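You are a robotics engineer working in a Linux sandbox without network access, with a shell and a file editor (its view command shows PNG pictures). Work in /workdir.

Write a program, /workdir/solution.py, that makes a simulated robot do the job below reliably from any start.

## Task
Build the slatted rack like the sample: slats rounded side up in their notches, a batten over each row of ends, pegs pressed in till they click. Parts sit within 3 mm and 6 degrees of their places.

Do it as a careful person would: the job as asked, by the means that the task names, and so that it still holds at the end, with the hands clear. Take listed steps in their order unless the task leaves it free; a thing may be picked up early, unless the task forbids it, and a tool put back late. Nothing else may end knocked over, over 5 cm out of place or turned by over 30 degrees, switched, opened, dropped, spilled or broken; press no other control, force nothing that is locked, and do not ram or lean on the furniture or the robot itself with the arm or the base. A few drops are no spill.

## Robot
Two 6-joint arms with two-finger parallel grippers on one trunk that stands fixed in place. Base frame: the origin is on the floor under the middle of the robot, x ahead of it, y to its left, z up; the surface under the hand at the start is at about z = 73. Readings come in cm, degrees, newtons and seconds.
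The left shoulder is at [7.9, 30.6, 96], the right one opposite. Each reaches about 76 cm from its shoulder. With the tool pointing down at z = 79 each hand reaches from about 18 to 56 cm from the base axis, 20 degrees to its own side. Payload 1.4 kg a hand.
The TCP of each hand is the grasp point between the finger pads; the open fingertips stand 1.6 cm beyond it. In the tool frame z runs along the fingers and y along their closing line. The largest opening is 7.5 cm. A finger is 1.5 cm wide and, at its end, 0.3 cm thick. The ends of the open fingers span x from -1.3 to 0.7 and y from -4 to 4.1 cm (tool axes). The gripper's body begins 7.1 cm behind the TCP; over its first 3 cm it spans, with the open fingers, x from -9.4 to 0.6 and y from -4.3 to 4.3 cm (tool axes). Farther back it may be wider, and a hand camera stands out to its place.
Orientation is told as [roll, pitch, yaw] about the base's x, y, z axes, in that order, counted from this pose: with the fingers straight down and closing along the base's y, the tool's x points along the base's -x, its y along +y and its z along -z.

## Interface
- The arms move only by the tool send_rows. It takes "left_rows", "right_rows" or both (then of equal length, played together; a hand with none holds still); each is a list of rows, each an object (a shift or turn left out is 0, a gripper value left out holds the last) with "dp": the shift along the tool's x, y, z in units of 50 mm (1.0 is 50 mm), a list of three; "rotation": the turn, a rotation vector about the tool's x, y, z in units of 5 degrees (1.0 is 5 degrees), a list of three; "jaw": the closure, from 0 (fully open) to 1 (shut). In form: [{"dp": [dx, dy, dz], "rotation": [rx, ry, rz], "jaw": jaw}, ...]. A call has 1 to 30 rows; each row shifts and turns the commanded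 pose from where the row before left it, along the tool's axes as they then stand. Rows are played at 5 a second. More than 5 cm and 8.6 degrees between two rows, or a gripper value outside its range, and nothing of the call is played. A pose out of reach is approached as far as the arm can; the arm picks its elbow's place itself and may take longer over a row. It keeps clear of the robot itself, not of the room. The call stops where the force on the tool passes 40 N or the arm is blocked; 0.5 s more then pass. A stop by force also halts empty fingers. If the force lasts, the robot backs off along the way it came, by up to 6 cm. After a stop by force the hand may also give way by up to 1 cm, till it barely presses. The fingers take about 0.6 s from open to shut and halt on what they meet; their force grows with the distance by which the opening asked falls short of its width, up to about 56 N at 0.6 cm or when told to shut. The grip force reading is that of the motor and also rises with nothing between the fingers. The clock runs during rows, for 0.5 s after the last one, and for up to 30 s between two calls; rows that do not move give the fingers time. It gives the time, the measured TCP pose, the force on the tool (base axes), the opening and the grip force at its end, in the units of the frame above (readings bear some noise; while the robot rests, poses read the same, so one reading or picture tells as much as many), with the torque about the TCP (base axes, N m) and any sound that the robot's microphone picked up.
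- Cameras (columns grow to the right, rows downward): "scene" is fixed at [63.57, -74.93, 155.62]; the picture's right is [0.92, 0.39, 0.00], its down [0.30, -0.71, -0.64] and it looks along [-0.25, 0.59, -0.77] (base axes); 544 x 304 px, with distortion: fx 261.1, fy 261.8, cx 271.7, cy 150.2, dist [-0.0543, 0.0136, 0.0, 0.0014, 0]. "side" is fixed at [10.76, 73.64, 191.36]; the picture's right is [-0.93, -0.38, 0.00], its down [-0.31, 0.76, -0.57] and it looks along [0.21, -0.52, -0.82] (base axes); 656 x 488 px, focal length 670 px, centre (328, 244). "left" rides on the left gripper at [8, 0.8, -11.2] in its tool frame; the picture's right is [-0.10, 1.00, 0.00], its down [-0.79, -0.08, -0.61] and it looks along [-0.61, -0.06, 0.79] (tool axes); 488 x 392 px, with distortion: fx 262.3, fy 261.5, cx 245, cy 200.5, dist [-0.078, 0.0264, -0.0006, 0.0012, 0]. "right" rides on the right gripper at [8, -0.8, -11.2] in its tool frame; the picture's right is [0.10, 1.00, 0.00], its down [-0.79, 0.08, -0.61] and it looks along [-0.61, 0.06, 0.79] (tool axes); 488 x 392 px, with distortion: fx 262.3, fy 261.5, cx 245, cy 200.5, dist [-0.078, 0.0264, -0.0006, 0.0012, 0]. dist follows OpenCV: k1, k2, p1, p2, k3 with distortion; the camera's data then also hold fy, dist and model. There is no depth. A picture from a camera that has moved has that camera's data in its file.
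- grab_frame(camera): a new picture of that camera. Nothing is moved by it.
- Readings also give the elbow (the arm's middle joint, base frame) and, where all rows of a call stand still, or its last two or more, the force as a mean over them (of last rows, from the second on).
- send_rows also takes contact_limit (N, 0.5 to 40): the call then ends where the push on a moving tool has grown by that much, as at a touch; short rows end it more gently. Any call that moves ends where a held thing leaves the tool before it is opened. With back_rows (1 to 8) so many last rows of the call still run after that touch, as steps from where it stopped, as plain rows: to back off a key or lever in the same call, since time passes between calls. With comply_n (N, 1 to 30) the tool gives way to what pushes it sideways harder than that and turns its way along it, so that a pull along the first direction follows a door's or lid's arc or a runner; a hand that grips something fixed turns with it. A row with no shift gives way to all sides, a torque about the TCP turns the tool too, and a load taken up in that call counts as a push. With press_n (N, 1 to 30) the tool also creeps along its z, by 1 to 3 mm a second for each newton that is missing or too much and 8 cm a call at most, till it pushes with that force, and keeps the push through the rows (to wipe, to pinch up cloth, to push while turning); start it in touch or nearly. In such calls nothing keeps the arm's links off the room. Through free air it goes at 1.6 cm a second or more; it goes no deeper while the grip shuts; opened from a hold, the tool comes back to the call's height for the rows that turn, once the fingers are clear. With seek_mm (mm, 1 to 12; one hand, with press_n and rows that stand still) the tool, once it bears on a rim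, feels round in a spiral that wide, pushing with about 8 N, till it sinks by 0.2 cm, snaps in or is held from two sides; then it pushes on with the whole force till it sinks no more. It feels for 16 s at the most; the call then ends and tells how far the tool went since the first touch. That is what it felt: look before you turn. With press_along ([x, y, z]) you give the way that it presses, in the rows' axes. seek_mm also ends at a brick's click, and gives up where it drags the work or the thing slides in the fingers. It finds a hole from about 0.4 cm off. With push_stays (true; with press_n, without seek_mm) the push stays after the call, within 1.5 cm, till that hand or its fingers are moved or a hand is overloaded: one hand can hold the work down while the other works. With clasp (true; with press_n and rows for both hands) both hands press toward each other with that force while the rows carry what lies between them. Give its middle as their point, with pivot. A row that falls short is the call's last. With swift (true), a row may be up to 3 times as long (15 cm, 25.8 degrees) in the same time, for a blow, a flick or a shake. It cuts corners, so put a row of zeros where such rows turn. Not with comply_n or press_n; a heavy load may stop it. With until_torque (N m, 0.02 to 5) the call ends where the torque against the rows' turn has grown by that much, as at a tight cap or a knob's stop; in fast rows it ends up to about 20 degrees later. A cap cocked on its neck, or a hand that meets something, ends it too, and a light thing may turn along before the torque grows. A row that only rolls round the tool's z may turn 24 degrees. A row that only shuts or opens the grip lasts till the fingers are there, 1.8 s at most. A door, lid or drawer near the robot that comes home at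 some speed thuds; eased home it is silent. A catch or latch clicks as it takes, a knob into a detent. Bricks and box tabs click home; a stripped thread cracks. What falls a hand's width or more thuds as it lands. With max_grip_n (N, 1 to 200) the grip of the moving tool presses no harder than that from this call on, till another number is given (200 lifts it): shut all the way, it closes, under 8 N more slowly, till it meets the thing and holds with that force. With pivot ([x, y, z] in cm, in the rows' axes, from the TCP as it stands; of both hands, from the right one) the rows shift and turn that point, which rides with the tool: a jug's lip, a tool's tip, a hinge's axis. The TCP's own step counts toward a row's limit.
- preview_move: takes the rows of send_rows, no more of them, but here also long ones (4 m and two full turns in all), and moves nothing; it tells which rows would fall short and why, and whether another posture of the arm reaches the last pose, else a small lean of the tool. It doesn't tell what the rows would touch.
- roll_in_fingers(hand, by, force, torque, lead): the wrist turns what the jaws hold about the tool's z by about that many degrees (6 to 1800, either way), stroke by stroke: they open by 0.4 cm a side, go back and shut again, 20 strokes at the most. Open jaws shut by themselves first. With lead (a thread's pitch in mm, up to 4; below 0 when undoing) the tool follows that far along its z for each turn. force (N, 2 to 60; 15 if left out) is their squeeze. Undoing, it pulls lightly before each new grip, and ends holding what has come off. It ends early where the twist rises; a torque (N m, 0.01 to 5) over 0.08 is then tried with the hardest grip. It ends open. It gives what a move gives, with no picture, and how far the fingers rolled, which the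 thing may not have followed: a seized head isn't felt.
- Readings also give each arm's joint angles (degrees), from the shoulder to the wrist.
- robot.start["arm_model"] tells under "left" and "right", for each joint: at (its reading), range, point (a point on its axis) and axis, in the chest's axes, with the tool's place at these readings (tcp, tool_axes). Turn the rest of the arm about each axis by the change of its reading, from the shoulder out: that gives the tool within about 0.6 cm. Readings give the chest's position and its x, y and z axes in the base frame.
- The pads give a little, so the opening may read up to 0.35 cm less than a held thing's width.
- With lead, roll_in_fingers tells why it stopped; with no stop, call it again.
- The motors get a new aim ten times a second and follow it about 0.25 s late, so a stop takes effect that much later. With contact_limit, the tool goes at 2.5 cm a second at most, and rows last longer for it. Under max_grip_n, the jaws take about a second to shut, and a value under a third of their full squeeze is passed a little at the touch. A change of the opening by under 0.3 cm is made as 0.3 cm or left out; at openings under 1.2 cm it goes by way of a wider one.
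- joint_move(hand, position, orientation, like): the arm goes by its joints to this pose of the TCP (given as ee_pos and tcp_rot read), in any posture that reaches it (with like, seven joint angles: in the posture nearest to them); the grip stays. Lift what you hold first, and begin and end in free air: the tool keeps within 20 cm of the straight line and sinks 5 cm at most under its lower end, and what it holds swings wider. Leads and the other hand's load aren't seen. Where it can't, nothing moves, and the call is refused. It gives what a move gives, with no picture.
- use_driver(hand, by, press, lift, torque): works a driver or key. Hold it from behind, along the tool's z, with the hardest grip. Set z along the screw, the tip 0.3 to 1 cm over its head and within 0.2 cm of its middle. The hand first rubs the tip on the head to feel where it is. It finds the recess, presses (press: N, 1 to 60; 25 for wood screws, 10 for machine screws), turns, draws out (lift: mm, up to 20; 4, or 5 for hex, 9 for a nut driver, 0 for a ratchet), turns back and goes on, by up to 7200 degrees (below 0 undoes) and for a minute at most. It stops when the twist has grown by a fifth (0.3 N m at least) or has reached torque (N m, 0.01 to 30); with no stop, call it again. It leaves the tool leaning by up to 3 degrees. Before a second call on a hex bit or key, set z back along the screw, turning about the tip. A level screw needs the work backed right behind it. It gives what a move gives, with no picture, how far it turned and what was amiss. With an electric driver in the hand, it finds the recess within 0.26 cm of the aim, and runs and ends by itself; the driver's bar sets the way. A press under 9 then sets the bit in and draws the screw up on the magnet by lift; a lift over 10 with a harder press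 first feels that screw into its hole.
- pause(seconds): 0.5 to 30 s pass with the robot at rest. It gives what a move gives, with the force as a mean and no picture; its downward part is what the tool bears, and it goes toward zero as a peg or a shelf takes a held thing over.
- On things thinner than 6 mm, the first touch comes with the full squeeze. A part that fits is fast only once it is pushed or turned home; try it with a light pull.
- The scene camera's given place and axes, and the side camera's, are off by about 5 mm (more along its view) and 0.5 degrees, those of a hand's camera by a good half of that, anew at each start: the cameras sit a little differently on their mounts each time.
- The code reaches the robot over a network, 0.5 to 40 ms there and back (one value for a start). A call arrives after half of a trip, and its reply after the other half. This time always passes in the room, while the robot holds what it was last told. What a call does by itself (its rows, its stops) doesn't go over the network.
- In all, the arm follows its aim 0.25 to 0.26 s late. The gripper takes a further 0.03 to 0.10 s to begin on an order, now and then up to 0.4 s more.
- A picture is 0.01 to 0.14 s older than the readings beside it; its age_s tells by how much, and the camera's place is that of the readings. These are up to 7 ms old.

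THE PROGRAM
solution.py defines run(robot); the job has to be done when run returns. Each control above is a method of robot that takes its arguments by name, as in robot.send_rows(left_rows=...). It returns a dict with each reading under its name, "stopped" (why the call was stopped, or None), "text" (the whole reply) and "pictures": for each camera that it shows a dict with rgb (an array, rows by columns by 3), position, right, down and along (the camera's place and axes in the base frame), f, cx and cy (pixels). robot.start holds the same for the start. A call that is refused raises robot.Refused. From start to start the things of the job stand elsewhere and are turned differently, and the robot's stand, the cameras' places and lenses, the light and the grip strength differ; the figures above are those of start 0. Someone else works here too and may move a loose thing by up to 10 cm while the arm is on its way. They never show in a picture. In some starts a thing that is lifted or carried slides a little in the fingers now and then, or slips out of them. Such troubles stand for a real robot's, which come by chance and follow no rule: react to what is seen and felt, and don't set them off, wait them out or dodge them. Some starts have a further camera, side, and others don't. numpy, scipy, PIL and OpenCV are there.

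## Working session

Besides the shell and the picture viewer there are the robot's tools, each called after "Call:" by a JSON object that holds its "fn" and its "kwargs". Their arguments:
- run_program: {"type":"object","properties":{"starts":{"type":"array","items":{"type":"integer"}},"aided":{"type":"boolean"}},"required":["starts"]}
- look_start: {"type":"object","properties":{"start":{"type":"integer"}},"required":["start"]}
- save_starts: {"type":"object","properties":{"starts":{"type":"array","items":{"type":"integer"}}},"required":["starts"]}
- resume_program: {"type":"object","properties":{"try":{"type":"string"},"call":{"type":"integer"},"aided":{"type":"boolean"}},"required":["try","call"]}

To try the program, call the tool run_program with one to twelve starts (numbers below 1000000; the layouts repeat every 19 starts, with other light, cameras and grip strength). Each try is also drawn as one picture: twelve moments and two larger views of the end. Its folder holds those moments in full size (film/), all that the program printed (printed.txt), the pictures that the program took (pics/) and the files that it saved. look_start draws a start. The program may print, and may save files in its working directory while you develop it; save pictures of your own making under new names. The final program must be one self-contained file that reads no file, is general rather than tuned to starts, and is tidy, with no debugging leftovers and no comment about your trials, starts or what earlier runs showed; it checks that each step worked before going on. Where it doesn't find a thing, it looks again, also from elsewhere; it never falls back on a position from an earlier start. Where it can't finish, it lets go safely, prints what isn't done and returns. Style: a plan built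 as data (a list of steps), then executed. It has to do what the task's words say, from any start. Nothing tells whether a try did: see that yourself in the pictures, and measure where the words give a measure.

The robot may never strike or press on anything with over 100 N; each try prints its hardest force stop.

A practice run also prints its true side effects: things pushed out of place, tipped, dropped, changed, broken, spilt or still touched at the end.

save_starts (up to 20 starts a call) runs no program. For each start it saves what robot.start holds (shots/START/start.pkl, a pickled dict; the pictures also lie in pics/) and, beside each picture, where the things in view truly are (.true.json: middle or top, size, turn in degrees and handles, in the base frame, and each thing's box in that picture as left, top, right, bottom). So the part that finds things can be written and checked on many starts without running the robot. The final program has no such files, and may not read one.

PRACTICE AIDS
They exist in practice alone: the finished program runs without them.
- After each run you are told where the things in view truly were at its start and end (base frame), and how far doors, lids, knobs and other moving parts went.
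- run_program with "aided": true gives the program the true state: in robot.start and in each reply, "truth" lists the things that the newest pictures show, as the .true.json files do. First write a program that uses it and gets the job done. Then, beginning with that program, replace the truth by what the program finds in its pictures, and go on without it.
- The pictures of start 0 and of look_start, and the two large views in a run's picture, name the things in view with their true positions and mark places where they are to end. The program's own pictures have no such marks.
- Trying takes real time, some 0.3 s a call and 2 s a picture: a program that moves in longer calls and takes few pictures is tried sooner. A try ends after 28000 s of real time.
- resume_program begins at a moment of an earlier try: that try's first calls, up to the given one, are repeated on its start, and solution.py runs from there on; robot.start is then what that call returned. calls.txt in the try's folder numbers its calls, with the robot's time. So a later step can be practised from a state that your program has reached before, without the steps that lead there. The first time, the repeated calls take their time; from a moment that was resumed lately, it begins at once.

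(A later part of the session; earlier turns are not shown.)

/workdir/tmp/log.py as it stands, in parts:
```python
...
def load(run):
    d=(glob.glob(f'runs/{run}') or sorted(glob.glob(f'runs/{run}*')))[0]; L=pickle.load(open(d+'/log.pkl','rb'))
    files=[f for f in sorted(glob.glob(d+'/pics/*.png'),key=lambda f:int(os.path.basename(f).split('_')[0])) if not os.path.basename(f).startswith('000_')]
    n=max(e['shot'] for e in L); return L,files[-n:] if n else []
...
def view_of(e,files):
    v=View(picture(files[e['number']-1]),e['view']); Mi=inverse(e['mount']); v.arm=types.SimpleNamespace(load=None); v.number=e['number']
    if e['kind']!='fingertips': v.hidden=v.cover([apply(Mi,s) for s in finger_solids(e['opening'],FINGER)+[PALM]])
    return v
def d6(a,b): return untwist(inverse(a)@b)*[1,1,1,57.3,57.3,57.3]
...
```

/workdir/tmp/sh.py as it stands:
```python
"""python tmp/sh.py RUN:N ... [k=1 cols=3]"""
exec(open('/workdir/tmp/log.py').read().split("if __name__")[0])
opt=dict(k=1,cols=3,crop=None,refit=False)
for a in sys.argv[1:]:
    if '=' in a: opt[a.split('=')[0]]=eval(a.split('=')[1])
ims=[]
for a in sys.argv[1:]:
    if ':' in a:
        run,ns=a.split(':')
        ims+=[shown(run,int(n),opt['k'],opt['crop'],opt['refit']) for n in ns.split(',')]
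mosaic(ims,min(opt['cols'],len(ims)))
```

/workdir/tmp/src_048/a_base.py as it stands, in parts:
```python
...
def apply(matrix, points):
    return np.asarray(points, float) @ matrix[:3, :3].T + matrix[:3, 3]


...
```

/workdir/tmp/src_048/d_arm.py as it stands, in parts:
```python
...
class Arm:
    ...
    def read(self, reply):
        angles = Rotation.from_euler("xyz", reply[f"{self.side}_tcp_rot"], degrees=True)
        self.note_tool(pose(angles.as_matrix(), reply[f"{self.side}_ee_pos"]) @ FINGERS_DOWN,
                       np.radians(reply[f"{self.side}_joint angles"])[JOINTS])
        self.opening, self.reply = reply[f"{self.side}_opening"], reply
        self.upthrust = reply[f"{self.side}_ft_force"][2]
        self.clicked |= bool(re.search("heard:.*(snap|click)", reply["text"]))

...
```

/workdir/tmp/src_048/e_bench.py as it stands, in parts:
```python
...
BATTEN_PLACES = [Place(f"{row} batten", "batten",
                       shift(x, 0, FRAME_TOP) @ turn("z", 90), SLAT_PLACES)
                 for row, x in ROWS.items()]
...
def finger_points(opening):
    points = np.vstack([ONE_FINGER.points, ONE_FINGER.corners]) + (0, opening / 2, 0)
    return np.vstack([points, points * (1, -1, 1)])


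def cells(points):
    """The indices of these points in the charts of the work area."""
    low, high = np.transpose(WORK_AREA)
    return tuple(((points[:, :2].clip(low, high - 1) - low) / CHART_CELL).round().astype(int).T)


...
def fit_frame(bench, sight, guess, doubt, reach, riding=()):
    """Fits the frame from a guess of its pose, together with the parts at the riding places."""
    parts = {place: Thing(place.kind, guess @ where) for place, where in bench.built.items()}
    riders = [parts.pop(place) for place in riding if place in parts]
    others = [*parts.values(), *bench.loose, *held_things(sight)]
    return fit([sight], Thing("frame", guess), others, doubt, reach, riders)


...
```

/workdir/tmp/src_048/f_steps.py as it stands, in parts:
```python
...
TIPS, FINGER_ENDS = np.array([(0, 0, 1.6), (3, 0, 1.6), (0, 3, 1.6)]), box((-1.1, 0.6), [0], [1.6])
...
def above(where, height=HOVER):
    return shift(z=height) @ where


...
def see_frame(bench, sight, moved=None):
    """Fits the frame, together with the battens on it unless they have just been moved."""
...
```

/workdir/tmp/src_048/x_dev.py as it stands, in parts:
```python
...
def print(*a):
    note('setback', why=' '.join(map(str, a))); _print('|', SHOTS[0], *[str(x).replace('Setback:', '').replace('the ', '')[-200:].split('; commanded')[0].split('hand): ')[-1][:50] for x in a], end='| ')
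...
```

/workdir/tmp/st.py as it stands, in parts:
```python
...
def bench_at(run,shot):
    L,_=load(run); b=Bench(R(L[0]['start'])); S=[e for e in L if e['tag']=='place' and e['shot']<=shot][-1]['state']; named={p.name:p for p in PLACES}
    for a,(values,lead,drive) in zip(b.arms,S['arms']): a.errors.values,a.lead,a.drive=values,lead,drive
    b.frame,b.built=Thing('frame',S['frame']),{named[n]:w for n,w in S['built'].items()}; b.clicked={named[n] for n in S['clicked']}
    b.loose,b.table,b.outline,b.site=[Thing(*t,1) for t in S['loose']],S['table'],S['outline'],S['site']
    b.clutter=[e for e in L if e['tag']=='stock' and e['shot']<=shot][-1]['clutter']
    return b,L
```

View /workdir/tmp/a.png

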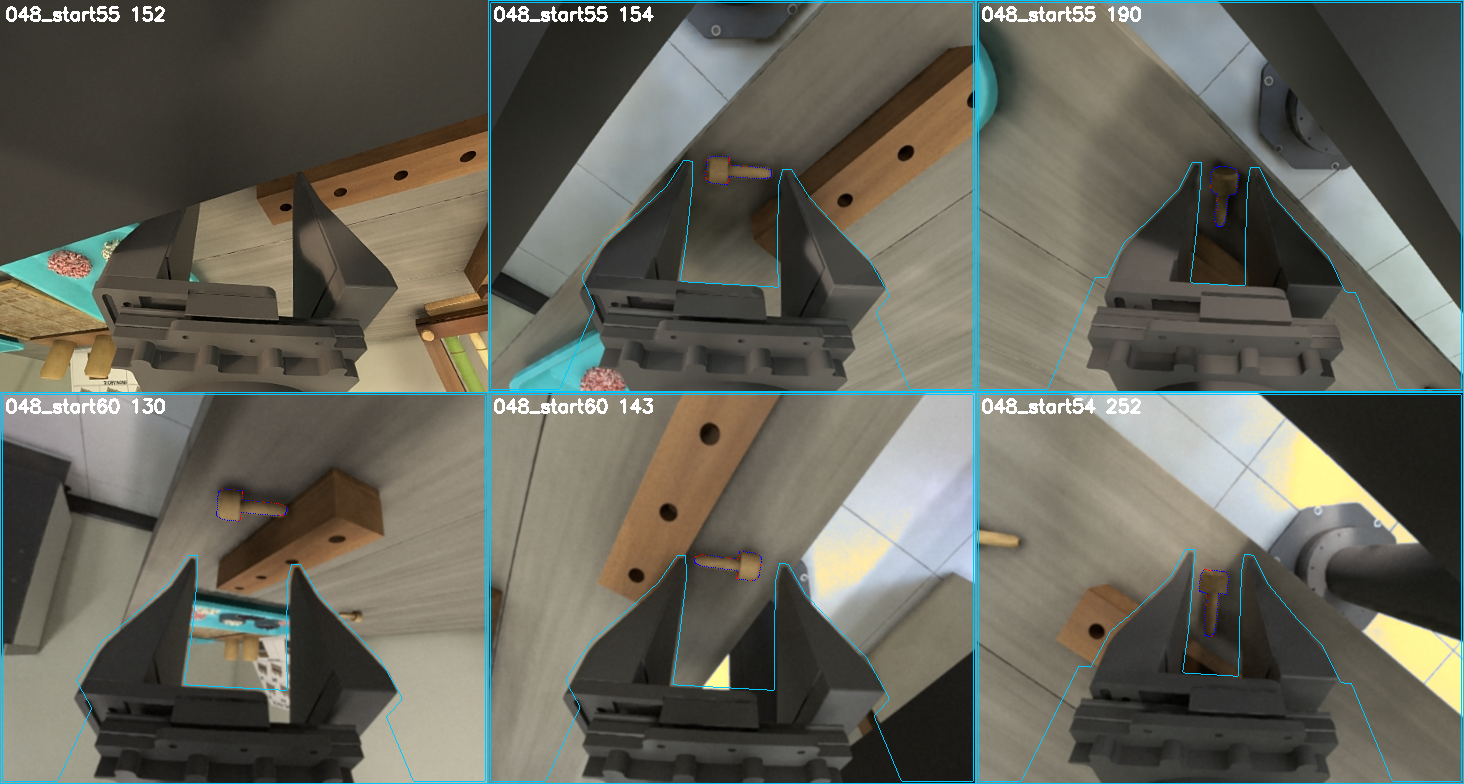

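```bash
cd /workdir && for a in "53 183" "54 295" "57 205" "52 93" "56 175" "58 136" "52 71" "54 110"; do set -- $a; echo "== $1 $2"; python tmp/log.py 048_start$1 list $(($2-2)) $2 place dip tip batten built push peck 2>/dev/null | tail -4 | cut -c1-150; done; python tmp/sh.py 048_start53:183 048_start54:295 048_start57:205 048_start52:93,71 048_start56:175 k=1 cols=3
```

```text
== 53 183
181 place name=draw_rack_near rack
181 push side=right cost=1.0 yaw=0 lean=20 point=[-7.2, 0.0, 1.95] way=[-1.0, -0.0, -0.0] length=11.0
183 built name=near batten score=0.23
== 54 295
293 place name=draw_rack_near rack
293 push side=right cost=0.4 yaw=0 lean=8 point=[-7.2, 0.0, 1.95] way=[-1.0, -0.0, -0.0] length=10.5
295 built name=near batten score=0.24
== 57 205
203 place name=draw_rack_near rack
203 push side=right cost=0.4 yaw=0 lean=8 point=[-7.2, 0.0, 1.95] way=[-1.0, -0.0, -0.0] length=11.5
205 built name=near batten score=0.21
== 52 93
91 built name=slat 3 from the right score=0.82
91 built name=slat 4 from the right score=0.63
91 built name=slat 5 from the right score=0.8
91 place name=put_right rack
== 56 175
174 tip force=3 at=[-0.54, -0.87, -0.01]
175 built name=far batten score=1.0
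175 built name=far batten score=1.0
175 batten miss=[[-0.05, 0.23, -0.03], [0.31, 0.23, -0.03]]
== 58 136
== 52 71
71 peck miss=[[0.39, 0.05, 1.12], [0.39, -0.05, 1.22]]
== 54 110
109 peck miss=[[0.08, -0.12, 0.43], [0.08, -0.1, 0.67]]
110 built name=slat 5 from the right score=0.31
```

View /workdir/tmp/a.png

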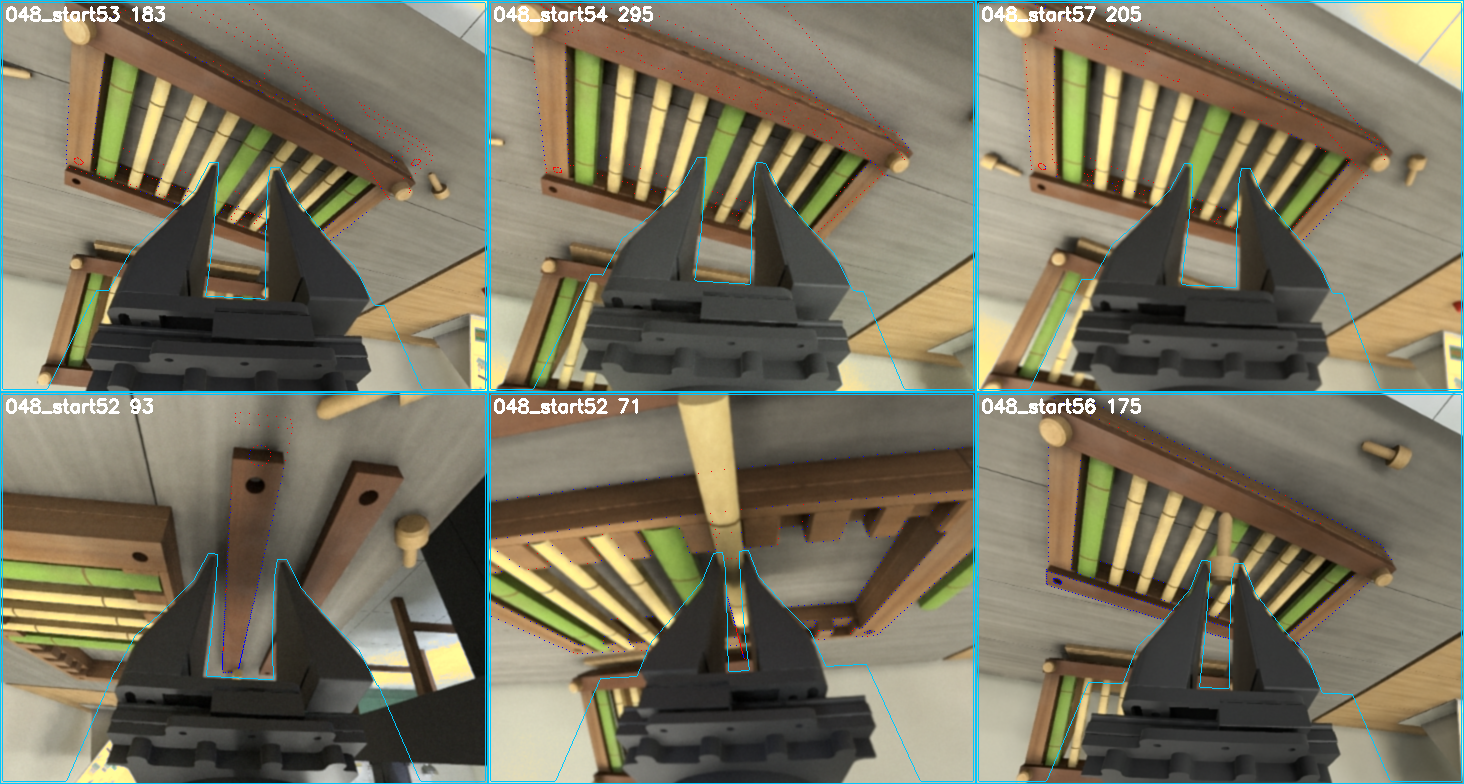

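```bash
cd /workdir && cat > tmp/h2.py <<'EOF'
exec(open('/workdir/tmp/log.py').read().split("if __name__")[0])
np.set_printoptions(precision=2,suppress=True,linewidth=200)
import collections
n=collections.Counter()
for d in sorted(glob.glob('runs/048_*')+glob.glob('runs/041_*')+glob.glob('runs/040_*')):
    if not os.path.exists(d+'/log.pkl'): continue
    L=pickle.load(open(d+'/log.pkl','rb')); name=''
    for i,e in enumerate(L):
        if e['tag']=='place': name=e['name']
        if e['tag']=='fetch': f=e
        if e['tag']=='dip':
            rest=L[i+1:i+400]; tip=next((x for x in rest if x['tag']=='tip'),None)
            if tip is None: continue
            depth=-tip['at'][2]-0.099; ok=depth>0.4; n[name[8:],ok]+=1
            if not ok:
                b=next((x for x in rest if x['tag'] in('batten','setback')),None)
                print(d[5:],e['shot'],name[8:],f['side'][0],f['lean'],'err',e['error'],'dip',e['at'],'depth %.2f'%depth, b['miss'][:,:2].ravel() if b and b['tag']=='batten' else b and b['why'])
print(sorted(n.items()))
EOF
python tmp/h2.py
```

```text
040_start18 67 near right peg r -39 err [0. 0.] dip [ 0.32  0.03 -0.06] depth -0.00 [ 0.23  0.13 -0.48  0.12]
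040_start18 81 near left peg l -39 err [ 0. -0.] dip [ 0.1  -0.11  0.04] depth -0.14 [-0.02  0.04 -0.28  0.04]
041_start25 175 far right peg r -39 err [0. 0.] dip [-0.44 -0.02 -0.07] depth 0.01 [-0.23  0.31  0.18  0.31]
041_start27 146 near left peg r -39 err [ 0. -0.] dip [-0.05 -0.03 -0.01] depth -0.06 [ 0.03 -0.    0.34 -0.  ]
041_start27 167 far right peg r -39 err [0. 0.] dip [-0.13 -0.07 -0.08] depth 0.01 [-0.09 -0.2   0.01 -0.2 ]
041_start27 179 far left peg l -39 err [-0. -0.] dip [-0.18  0.08 -0.05] depth -0.03 [-0.08  0.09 -0.04  0.09]
041_start29 119 near left peg l -39 err [ 0. -0.] dip [-0.14  0.05 -0.04] depth -0.07 [ 0.08 -0.04  0.56 -0.04]
041_start29 141 far right peg r -39 err [0. 0.] dip [-0.09  0.   -0.27] depth 0.22 [-0.09  0.18  0.12  0.18]
041_start29 145 far right peg r -39 err [0.   0.25] dip [-0.03  0.05 -0.31] depth 0.26 [-0.09  0.18  0.19  0.17]
041_start29 149 far right peg r -39 err [-0.   -0.25] dip [ 0.1   0.01 -0.29] depth 0.25 [-0.1   0.19  0.18  0.19]
041_start29 153 far right peg r -39 err [0. 0.] dip [-0.12 -0.01 -0.28] depth 0.23 [-0.08  0.17  0.16  0.17]
041_start29 195 far right peg r 30 err [ 0. -0.] dip [-0.05 -0.04 -0.04] depth -0.03 [-0.33 -0.53  0.66 -0.55]
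041_start29 199 far right peg r 30 err [ 0.   -0.25] dip [0.16 0.01 0.04] depth -0.05 [-0.4  -0.53  0.8  -0.55]
041_start29 203 far right peg r 30 err [-0.    0.25] dip [0.28 0.04 0.13] depth -0.15 [-0.36 -0.52  0.78 -0.54]
041_start29 207 far right peg r 30 err [ 0. -0.] dip [0.13 0.   0.03] depth -0.06 [-0.4  -0.53  0.8  -0.55]
041_start29 211 far right peg r 30 err [ 0.  -0.5] dip [0.12 0.07 0.13] depth -0.14 [-0.26 -0.53  0.57 -0.54]
041_start29 215 far right peg r 30 err [-0.   0.5] dip [0.06 0.05 0.07] depth -0.10 [-0.27 -0.53  0.53 -0.54]
041_start29 219 far right peg r 30 err [ 0.   -0.75] dip [0.06 0.12 0.04] depth -0.04 [-0.23 -0.54  0.48 -0.55]
041_start29 238 far right peg r 30 err [-0.  0.] dip [ 0.21  0.2  -0.13] depth 0.24 [-0.33 -0.52  0.5  -0.53]
041_start29 242 far right peg r 30 err [-0.18  0.18] dip [0.26 0.06 0.26] depth -0.31 [-0.17 -0.53  0.01 -0.53]
041_start33 150 far right peg r -39 err [0. 0.] dip [-0.08 -0.11 -0.23] depth 0.14 [-0.1   0.12 -0.07  0.12]
041_start33 162 far left peg l -30 err [ 0. -0.] dip [ 0.2  -0.01 -0.13] depth 0.36 [ 0.04  0.1  -0.12  0.1 ]
048_start50 145 near right peg r -39 err [0. 0.] dip [0.58 0.15 0.  ] depth -0.06 [ 0.95 -0.03 -9.39 -1.71]
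048_start51 119 near right peg r -30 err [-0.  0.] dip [ 0.14  0.02 -0.01] depth -0.04 [-0.09 -0.1  -0.16 -0.1 ]
048_start51 134 near left peg l -39 err [ 0. -0.] dip [ 0.26 -0.01  0.05] depth -0.10 [-0.05 -0.07 -0.11 -0.07]
048_start51 138 near left peg l -39 err [ 0.13 -0.21] dip [ 0.26 -0.08  0.21] depth -0.29 [-0.03 -0.07 -0.11 -0.07]
048_start52 215 far left peg l -39 err [ 0. -0.] dip [ 0.07  0.03 -0.01] depth -0.03 [ 0.06  0.06 -0.04  0.06]
048_start54 313 far right peg r -39 err [-0.  0.] dip [ 0.05  0.04 -0.03] depth -0.06 [ 0.09  0.06 -0.19  0.05]
048_start54 324 far left peg l -39 err [-0. -0.] dip [ 0.03 -0.05 -0.17] depth 0.13 [ 0.03  0.07 -0.23  0.07]
048_start55 103 near right peg r -30 err [0. 0.] dip [0.   0.23 0.16] depth -0.23 [ 0.08 -0.03  0.16 -0.03]
048_start56 153 far right peg r -39 err [-0.  0.] dip [-0.24 -0.03  0.03] depth -0.07 [-0.05  0.24  0.26  0.24]
048_start56 156 far right peg r -39 err [-0.07  0.24] dip [ 0.34  0.13 -0.01] depth -0.02 [-0.06  0.22  0.3   0.22]
048_start56 159 far right peg r -39 err [ 0.07 -0.24] dip [ 0.22  0.05 -0.02] depth -0.05 [-0.05  0.23  0.29  0.23]
048_start56 163 far right peg r -39 err [-0.  0.] dip [-0.2  -0.08 -0.2 ] depth 0.14 [-0.07  0.24  0.27  0.24]
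048_start56 167 far right peg r -39 err [-0.13  0.48] dip [0.18 0.08 0.05] depth -0.06 [-0.04  0.23  0.29  0.23]
048_start56 170 far right peg r -39 err [ 0.13 -0.48] dip [-0.01 -0.02 -0.07] depth -0.01 [-0.04  0.23  0.3   0.23]
048_start56 174 far right peg r -39 err [-0.2   0.72] dip [-0.26 -0.05  0.03] depth -0.09 [-0.05  0.23  0.31  0.23]
048_start58 121 near right peg r -39 err [0. 0.] dip [ 0.19  0.19 -0.03] depth 0.00 [ 0.35  0.16 -0.68  0.15]
048_start58 124 near right peg r -39 err [0.13 0.21] dip [0.41 0.15 0.05] depth -0.08 [ 0.66  0.23 -1.72  0.15]
048_start58 153 near left peg l 30 err [-0.  0.] dip [ 0.05 -0.06  0.12] depth -0.15 [-0.04 -0.05 -0.16 -0.05]
048_start58 157 near left peg l 30 err [-0.06  0.24] dip [-0.23 -0.04 -0.01] depth -0.04 [ 0.02 -0.06 -0.17 -0.06]
048_start60 114 near right peg r -39 err [0. 0.] dip [0.31 0.1  0.17] depth -0.26 [ 0.06 -0.03 -0.06 -0.03]
048_start60 117 near right peg r -39 err [0.13 0.22] dip [0.19 0.11 0.21] depth -0.30 [ 0.07 -0.04 -0.11 -0.04]
048_start60 177 far left peg l -39 err [-0. -0.] dip [ 0.02 -0.02 -0.18] depth 0.10 [-0.02  0.06  0.01  0.06]
048_start60 180 far left peg l -39 err [-0.   -0.25] dip [-0.2   0.03 -0.1 ] depth 0.03 [-0.02  0.06  0.01  0.06]
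048_start60 184 far left peg l -39 err [0.   0.25] dip [ 0.01  0.08 -0.17] depth 0.12 [0.02 0.06 0.01 0.06]
048_start61 155 far right peg r -39 err [0. 0.] dip [ 0.14 -0.   -0.13] depth 0.10 [-0.08 -0.31  0.07 -0.31]
[(('far left peg', np.False_), 7), (('far left peg', np.True_), 18), (('far right peg', np.False_), 25), (('far right peg', np.True_), 21), (('near left peg', np.False_), 7), (('near left peg', np.True_), 20), (('near right peg', np.False_), 8), (('near right peg', np.True_), 20)]
```

```bash
cd /workdir && cat > tmp/h3.py <<'EOF'
exec(open('/workdir/tmp/log.py').read().split("if __name__")[0])
np.set_printoptions(precision=1,suppress=True,linewidth=200)
lacks=[]
for d in sorted(glob.glob('runs/048_*')+glob.glob('runs/041_*')):
    L=pickle.load(open(d+'/log.pkl','rb'))
    lacks+=[(abs(e['goal']-e['q']).max(),d[5:],e['shot']) for e in L if e['tag']=='reach' and not e['touching']]
    for i,e in enumerate(L):
        if e['tag']=='stock': S=e
        if e['tag'] in('relay','fetch') and (e['at'][2]-S['table']>0.55):
            rest=L[i+1:i+80]; stop=next((k for k,x in enumerate(rest) if x['tag'] in('setback','rest','fetch','relay','place')),None)
            if stop is None or rest[stop]['tag'] not in('setback','rest'): continue
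            seg=rest[:stop]; fits=[x for x in seg if x['tag']=='fit' and x['kind']=='peg' and x['reach']==7]; sends=[x for x in seg if x['tag']=='send']
            if not fits: continue
            T=sends[-1]['tool'].copy(); op=sends[-1]['opening']; T=above(T,S['table']-apply(T,FINGER_ENDS)[:,2].min())
            pts=apply(T,finger_points(op)); c=S['clutter'][cells(pts)]
            g=[np.maximum(c,pts[:,2]-S['table']-h).min() for h in (1,2,2.5,3,4)]
            if g[-1]<1 or rest[stop]['tag']=='setback': print(d[5:],e['shot'],e['tag'],e['yaw'],e['lean'],'cost %.0f'%e['cost'],np.array(g),rest[stop].get('why','ok')[-22:], 'F',sends[-1]['force'][2])
a=np.array([l[0] for l in lacks]); print(len(a),np.percentile(a,[90,99,99.9]).round(3).tolist(),[(round(l[0],3),l[1],l[2]) for l in sorted(lacks)[::-1] if l[0]>0.04 and '59' not in l[1]][:14])
EOF
python tmp/h3.py
```

```text
041_start25 126 fetch 180 -39 cost 0 [10.6 10.6 10.6 10.6 10.6] eft arm does not reach F 1.3
041_start26 179 relay 0 10 cost 2 [1.  1.  1.  0.6 0.5] ok F 9.1
041_start26 204 fetch 180 -39 cost 1 [ 0.8  0.1 -0.4 -0.5 -0.5] ok F 7.6
041_start27 127 fetch 180 -39 cost 1 [1.4 1.2 1.  0.7 0.7] ok F 9.8
041_start28 163 relay 0 -10 cost 1 [1.2 1.  1.  1.  0.5] ok F 3.2
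041_start28 170 fetch 180 -39 cost 1 [1.  0.5 0.5 0.5 0.5] ok F 8.9
041_start29 100 fetch 0 30 cost 5 [1.4 1.4 1.4 1.3 1. ] ok F 8.4
041_start29 108 relay 0 -10 cost 8 [ 1.4  1.   0.7  0.5 -0.2] ok F 7.5
041_start29 123 relay 0 -10 cost 33 [1.9 1.2 1.  0.9 0.2] ok F 8.1
041_start29 247 relay 180 -10 cost 2 [11.5 11.5 11.5 11.5 11.5] eg is not where it was F 1.9
041_start30 132 relay 0 10 cost 2 [1.  0.9 0.5 0.5 0.5] ok F 8.8
041_start30 142 relay 0 -10 cost 26 [1. 1. 1. 1. 1.] ok F 4.1
041_start33 133 relay 270 25 cost 7 [1.4 1.  1.  1.  1. ] ok F 4.8
041_start33 137 relay 0 -10 cost 3 [1.9 1.2 1.  0.9 0.2] ok F 9.8
041_start37 123 relay 180 10 cost 10 [1.5 1.4 1.  1.  0.5] ok F 8.1
048_start52 191 relay 270 25 cost 7 [1.4 1.  1.  1.  1. ] ok F 3.4
048_start52 195 relay 0 -10 cost 1 [1.9 1.4 1.4 1.  0.5] ok F 7.8
048_start53 152 fetch 0 30 cost 5 [1.6 1.2 1.1 1.  0.5] ok F 9.7
048_start53 169 relay 0 10 cost 32 [1.  1.  1.  0.6 0.5] ok F 9.9
048_start53 177 relay 0 10 cost 1 [1.6 1.6 1.2 1.2 0.7] ok F 6.6
048_start54 249 relay 0 -30 cost 21 [ 0.8 -0.1 -0.5 -0.9 -1.5] right arm is held back F 10.0
048_start54 262 relay 270 -10 cost 23 [ 0.4 -0.5 -0.7 -1.  -1.4] right arm is held back F 15.0
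048_start54 275 relay 0 -10 cost 23 [ 1.4  0.9  0.5  0.2 -0.5] ok F 8.2
048_start55 97 fetch 180 -30 cost 12 [ 1.5  0.8  0.5 -0.  -0.7] ok F 10.2
048_start55 125 relay 0 10 cost 2 [1.4 1.2 1.  0.7 0.5] ok F 5.3
048_start55 136 relay 0 10 cost 4 [1.4 1.2 1.  1.  0.5] ok F 9.5
048_start55 151 relay 270 -10 cost 23 [ 0.5  0.2 -0.3 -0.5 -1.1] right arm is held back F 21.6
048_start55 164 relay 270 -10 cost 14 [1.6 1.4 1.2 1.2 0.7] right arm is held back F 16.7
048_start55 187 relay 0 -10 cost 9 [1.9 1.4 1.4 1.  0.5] e right arm fell short F 0.9
048_start55 225 relay 0 -30 cost 22 [ 1.1  0.4 -0.1 -0.5 -1.2] right arm is held back F 14.3
048_start55 239 relay 270 -10 cost 12 [1.2 1.2 1.  1.  0.6] right arm is held back F 21.3
048_start55 253 relay 270 -10 cost 18 [1.6 1.4 1.4 1.4 0.7] right arm is held back F 23.8
048_start55 267 relay 0 -10 cost 12 [3.  2.3 2.1 2.  1.3] e right arm fell short F 1.0
048_start55 281 relay 0 -10 cost 18 [2.6 2.3 1.8 1.5 1.2] e right arm fell short F 2.7
048_start55 305 relay 0 -10 cost 25 [1.9 1.3 1.  0.9 0.2] e right arm fell short F 0.4
048_start55 319 relay 0 -30 cost 23 [ 1.5  0.7  0.5  0.1 -0.8] right arm is held back F 9.6
048_start55 343 relay 0 -10 cost 32 [1.9 1.4 1.4 1.  0.5] e right arm fell short F 1.1
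048_start56 136 relay 90 -10 cost 12 [ 1.4  1.   0.7  0.5 -0.1] ok F 6.9
048_start57 160 fetch 180 -30 cost 5 [1.9 1.3 1.  0.9 0.7] ok F 4.6
048_start58 160 relay 0 10 cost 35 [1.4 1.  1.  1.  0.5] ok F 4.9
048_start60 140 relay 90 -10 cost 17 [-0.8 -1.5 -1.9 -1.9 -1.9] right arm is held back F 23.5
048_start60 153 relay 270 10 cost 6 [ 1.   1.   0.5  0.5 -0.1] ok F 6.2
048_start60 157 relay 180 30 cost 2 [2.1 1.6 1.4 1.2 0.7] ok F 3.6
048_start61 128 relay 0 10 cost 2 [1.8 1.4 1.4 1.2 0.7] ok F 6.1
048_start61 142 relay 90 38 cost 6 [ 1.   0.8  0.5  0.5 -0.2] ok F 2.4
8180 [0.013, 0.023, 0.056] [(np.float64(0.079), '041_start25', 129), (np.float64(0.073), '041_start37', 78), (np.float64(0.056), '041_start33', 133), (np.float64(0.051), '048_start57', 165), (np.float64(0.048), '041_start32', 142), (np.float64(0.046), '048_start58', 164), (np.float64(0.043), '041_start32', 176), (np.float64(0.043), '048_start53', 65), (np.float64(0.043), '041_start25', 88), (np.float64(0.042), '041_start36', 49)]
```

```bash
cd /workdir && cat > tmp/h4.py <<'EOF'
exec(open('/workdir/tmp/log.py').read().split("if __name__")[0])
np.set_printoptions(precision=1,suppress=True,linewidth=200)
for d in sorted(glob.glob('runs/048_*')):
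    L=pickle.load(open(d+'/log.pkl','rb'))
    for i,e in enumerate(L):
        if e['tag']=='place' and 'rack' in e['name'] and 'put_right' not in e['name']:
            n=e['shot']+2; fs=[x for x in L[i:i+400] if x['tag']=='fit' and x['kind']=='frame' and x['number']==n]
            if not fs: continue
            nxt=next(x for x in L[i+1:] if x['tag'] in('place','stock')); F=nxt['state']['frame'] if 'state' in nxt else nxt['things'][0][1]
            print(d[5:],n,e['name'][:9],nxt['tag'],'off',d6(fs[0]['guess'],F)[[0,1,5]],[round(float(f['score']),2) for f in fs][:14])
EOF
python tmp/h4.py; cat tmp/st.py | head -40; cat tmp/mk.py
```

```text
048_start51 155 draw_rack place off [ 0.9  0.3 -2. ] [0.22, 0.79, 0.87]
048_start51 171 push_rack stock off [-0.4 -0.7 -5.1] [0.11, 0.13, 0.27, 0.28, 0.41, 0.1, 0.13, 0.12, 0.68, 0.87]
048_start52 201 draw_rack place off [ 0.5 -0.5  1.7] [0.24, 0.15, 0.18, 0.08, 0.54, 0.3, 0.2, 0.3, 0.15, 0.36, 0.15, 0.03, 0.02, 0.79]
048_start52 221 push_rack stock off [-0.3 -0.3 -1.9] [0.61, 0.66]
048_start53 183 draw_rack stock off [ 0.5 -0.1 -2.3] [0.23, 0.26, 0.06, 0.34, 0.18, 0.39, 0.09, 0.21, 0.42, 0.11, 0.52, 0.03, 0.02]
048_start53 209 push_rack stock off [-0.4 -0.5 -4.9] [0.33, 0.16, 0.48, 0.39, 0.35, 0.15, 0.26, 0.11, 0.38, 0.1, 0.23, 0.11, 0.31, 0.76]
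048_start54 295 draw_rack stock off [ 0.2  0.3 -0.9] [0.3, 0.55, 0.17, 0.42, 0.18, 0.29, 0.13, 0.15, 0.36, 0.28, 0.33, 0.09, 0.08]
048_start54 329 push_rack stock off [-0.6 -0.2  0.3] [0.82, 0.82]
048_start55 212 draw_rack place off [ 0.6  0.  -1.7] [0.31, 0.67, 0.88]
048_start56 146 draw_rack place off [ 0.5  0.4 -1.9] [0.4, 0.66, 0.76]
048_start56 201 push_rack stock off [-0.5 -0.3 -1.9] [0.76, 0.8]
048_start57 205 draw_rack stock off [ 0.4  0.5 -0.8] [0.29, 0.53, 0.14, 0.34, 0.25, 0.22, 0.11, 0.11, 0.37, 0.08, 0.28, 0.07, 0.08]
048_start57 234 push_rack stock off [-0.4  0.4  2.1] [0.12, 0.21, 0.48, 0.45, 0.15, 0.15, 0.18, 0.61, 0.68]
048_start58 174 draw_rack place off [ 0.6 -0.3  0.8] [0.38, 0.75, 0.76]
048_start58 191 push_rack stock off [-0.4  0.5  4.3] [0.46, 0.88]
048_start60 162 draw_rack place off [0.5 0.6 1.4] [0.38, 0.17, 0.18, 0.31, 0.11, 0.16, 0.09, 0.33, 0.27, 0.38, 0.2, 0.04, 0.08, 0.8]
048_start60 190 push_rack stock off [-0.2 -0.4 -0.1] [0.89, 0.9]
048_start61 147 draw_rack place off [ 0.4  0.5 -1.3] [0.31, 0.47, 0.2, 0.43, 0.13, 0.18, 0.12, 0.15, 0.48, 0.2, 0.38, 0.06, 0.06, 0.88]
048_start61 187 push_rack stock off [-0.4 -0.2 -1.8] [0.68, 0.83]
exec(open('/workdir/tmp/log.py').read().split("if __name__")[0])
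np.set_printoptions(precision=1,suppress=True,linewidth=200)
class R:
    class Refused(Exception): pass
    def __init__(s,st): s.start=st
    def grab_frame(s,camera): return s.start
def bench_at(run,shot):
    L,_=load(run); b=Bench(R(L[0]['start'])); S=[e for e in L if e['tag']=='place' and e['shot']<=shot][-1]['state']; named={p.name:p for p in PLACES}
    for a,(values,lead,drive) in zip(b.arms,S['arms']): a.errors.values,a.lead,a.drive=values,lead,drive
    b.frame,b.built=Thing('frame',S['frame']),{named[n]:w for n,w in S['built'].items()}; b.clicked={named[n] for n in S['clicked']}
    b.loose,b.table,b.outline,b.site=[Thing(*t,1) for t in S['loose']],S['table'],S['outline'],S['site']
    b.clutter=[e for e in L if e['tag']=='stock' and e['shot']<=shot][-1]['clutter']
    return b,L
"""python tmp/mk.py [RUN 'step name' [nth]] [extra.py]: builds the dev solution.py"""
import sys,glob,pickle
args=[a for a in sys.argv[1:] if not a.endswith('.py')]
s=''.join(open(f).read() for f in sorted(glob.glob('/workdir/src/[a-x]_*.py')))
if args:
    d=(glob.glob(f'/workdir/runs/{args[0]}') or sorted(glob.glob(f'/workdir/runs/{args[0]}*')))[0]; L=pickle.load(open(d+'/log.pkl','rb'))
    st=[e for e in L if e['tag']=='place' and e['name'].startswith(args[1])][int(args[2]) if len(args)>2 else 0]['state']
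    s+=f"STATE = pickle.loads({pickle.dumps(st)!r})\n"; print('resume',d.split('/')[-1],'call',st['call'])
s+=''.join(open(a).read() for a in sys.argv[1:] if a.endswith('.py'))
compile(s,'solution.py','exec'); open('/workdir/solution.py','w').write(s)
```

```bash
cd /workdir && cat > tmp/h5.py <<'EOF'
exec(open('/workdir/tmp/st.py').read())
from multiprocessing import Pool
def one(d):
    out=[]; L,files=load(d[5:])
    for i,e in enumerate(L):
        if e['tag']=='place' and 'rack' in e['name'] and 'put_right' not in e['name']:
            n=e['shot']+2; fs=[x for x in L[i:i+400] if x['tag']=='fit' and x['kind']=='frame' and x['number']==n]
            if not fs: continue
            b,_=bench_at(d[5:],e['shot']); v=view_of(fs[0],files); r=[]
            for moved in (BATTEN_PLACES[1],None):
                b.frame.pose=fs[0]['guess']; built=dict(b.built)
                try:
                    see_frame(b,v,moved); see_frame(b,v,moved)
                    r.append((round(float(fit_frame(b,v,b.frame.pose,(.1,.1,.1,.3,.3,.3),3,BATTEN_PLACES).score),2)))
                except Setback: r.append(None)
            out.append(f'{d[5:]} {n} {r}')
    return out
for o in Pool(2).imap(one,sorted(glob.glob('runs/048_*'))): print(*o,sep=' | ')
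EOF
OMP_NUM_THREADS=1 python tmp/h5.py
```

```text
048_start51 155 [0.87, 0.88] | 048_start51 171 [0.69, 0.74]
048_start52 201 [0.81, 0.81] | 048_start52 221 [0.74, 0.78]
048_start53 183 [0.19, 0.79] | 048_start53 209 [0.52, 0.52]
048_start54 295 [0.23, 0.78] | 048_start54 329 [0.78, 0.77]
048_start55 212 [0.89, 0.89]
048_start56 146 [0.83, 0.83] | 048_start56 201 [0.66, 0.74]
048_start57 205 [0.18, 0.61] | 048_start57 234 [0.71, 0.71]
048_start58 174 [0.9, 0.9] | 048_start58 191 [0.8, 0.81]

048_start60 162 [0.81, 0.82] | 048_start60 190 [0.67, 0.66]
048_start61 147 [0.8, 0.78] | 048_start61 187 [0.61, 0.62]
```

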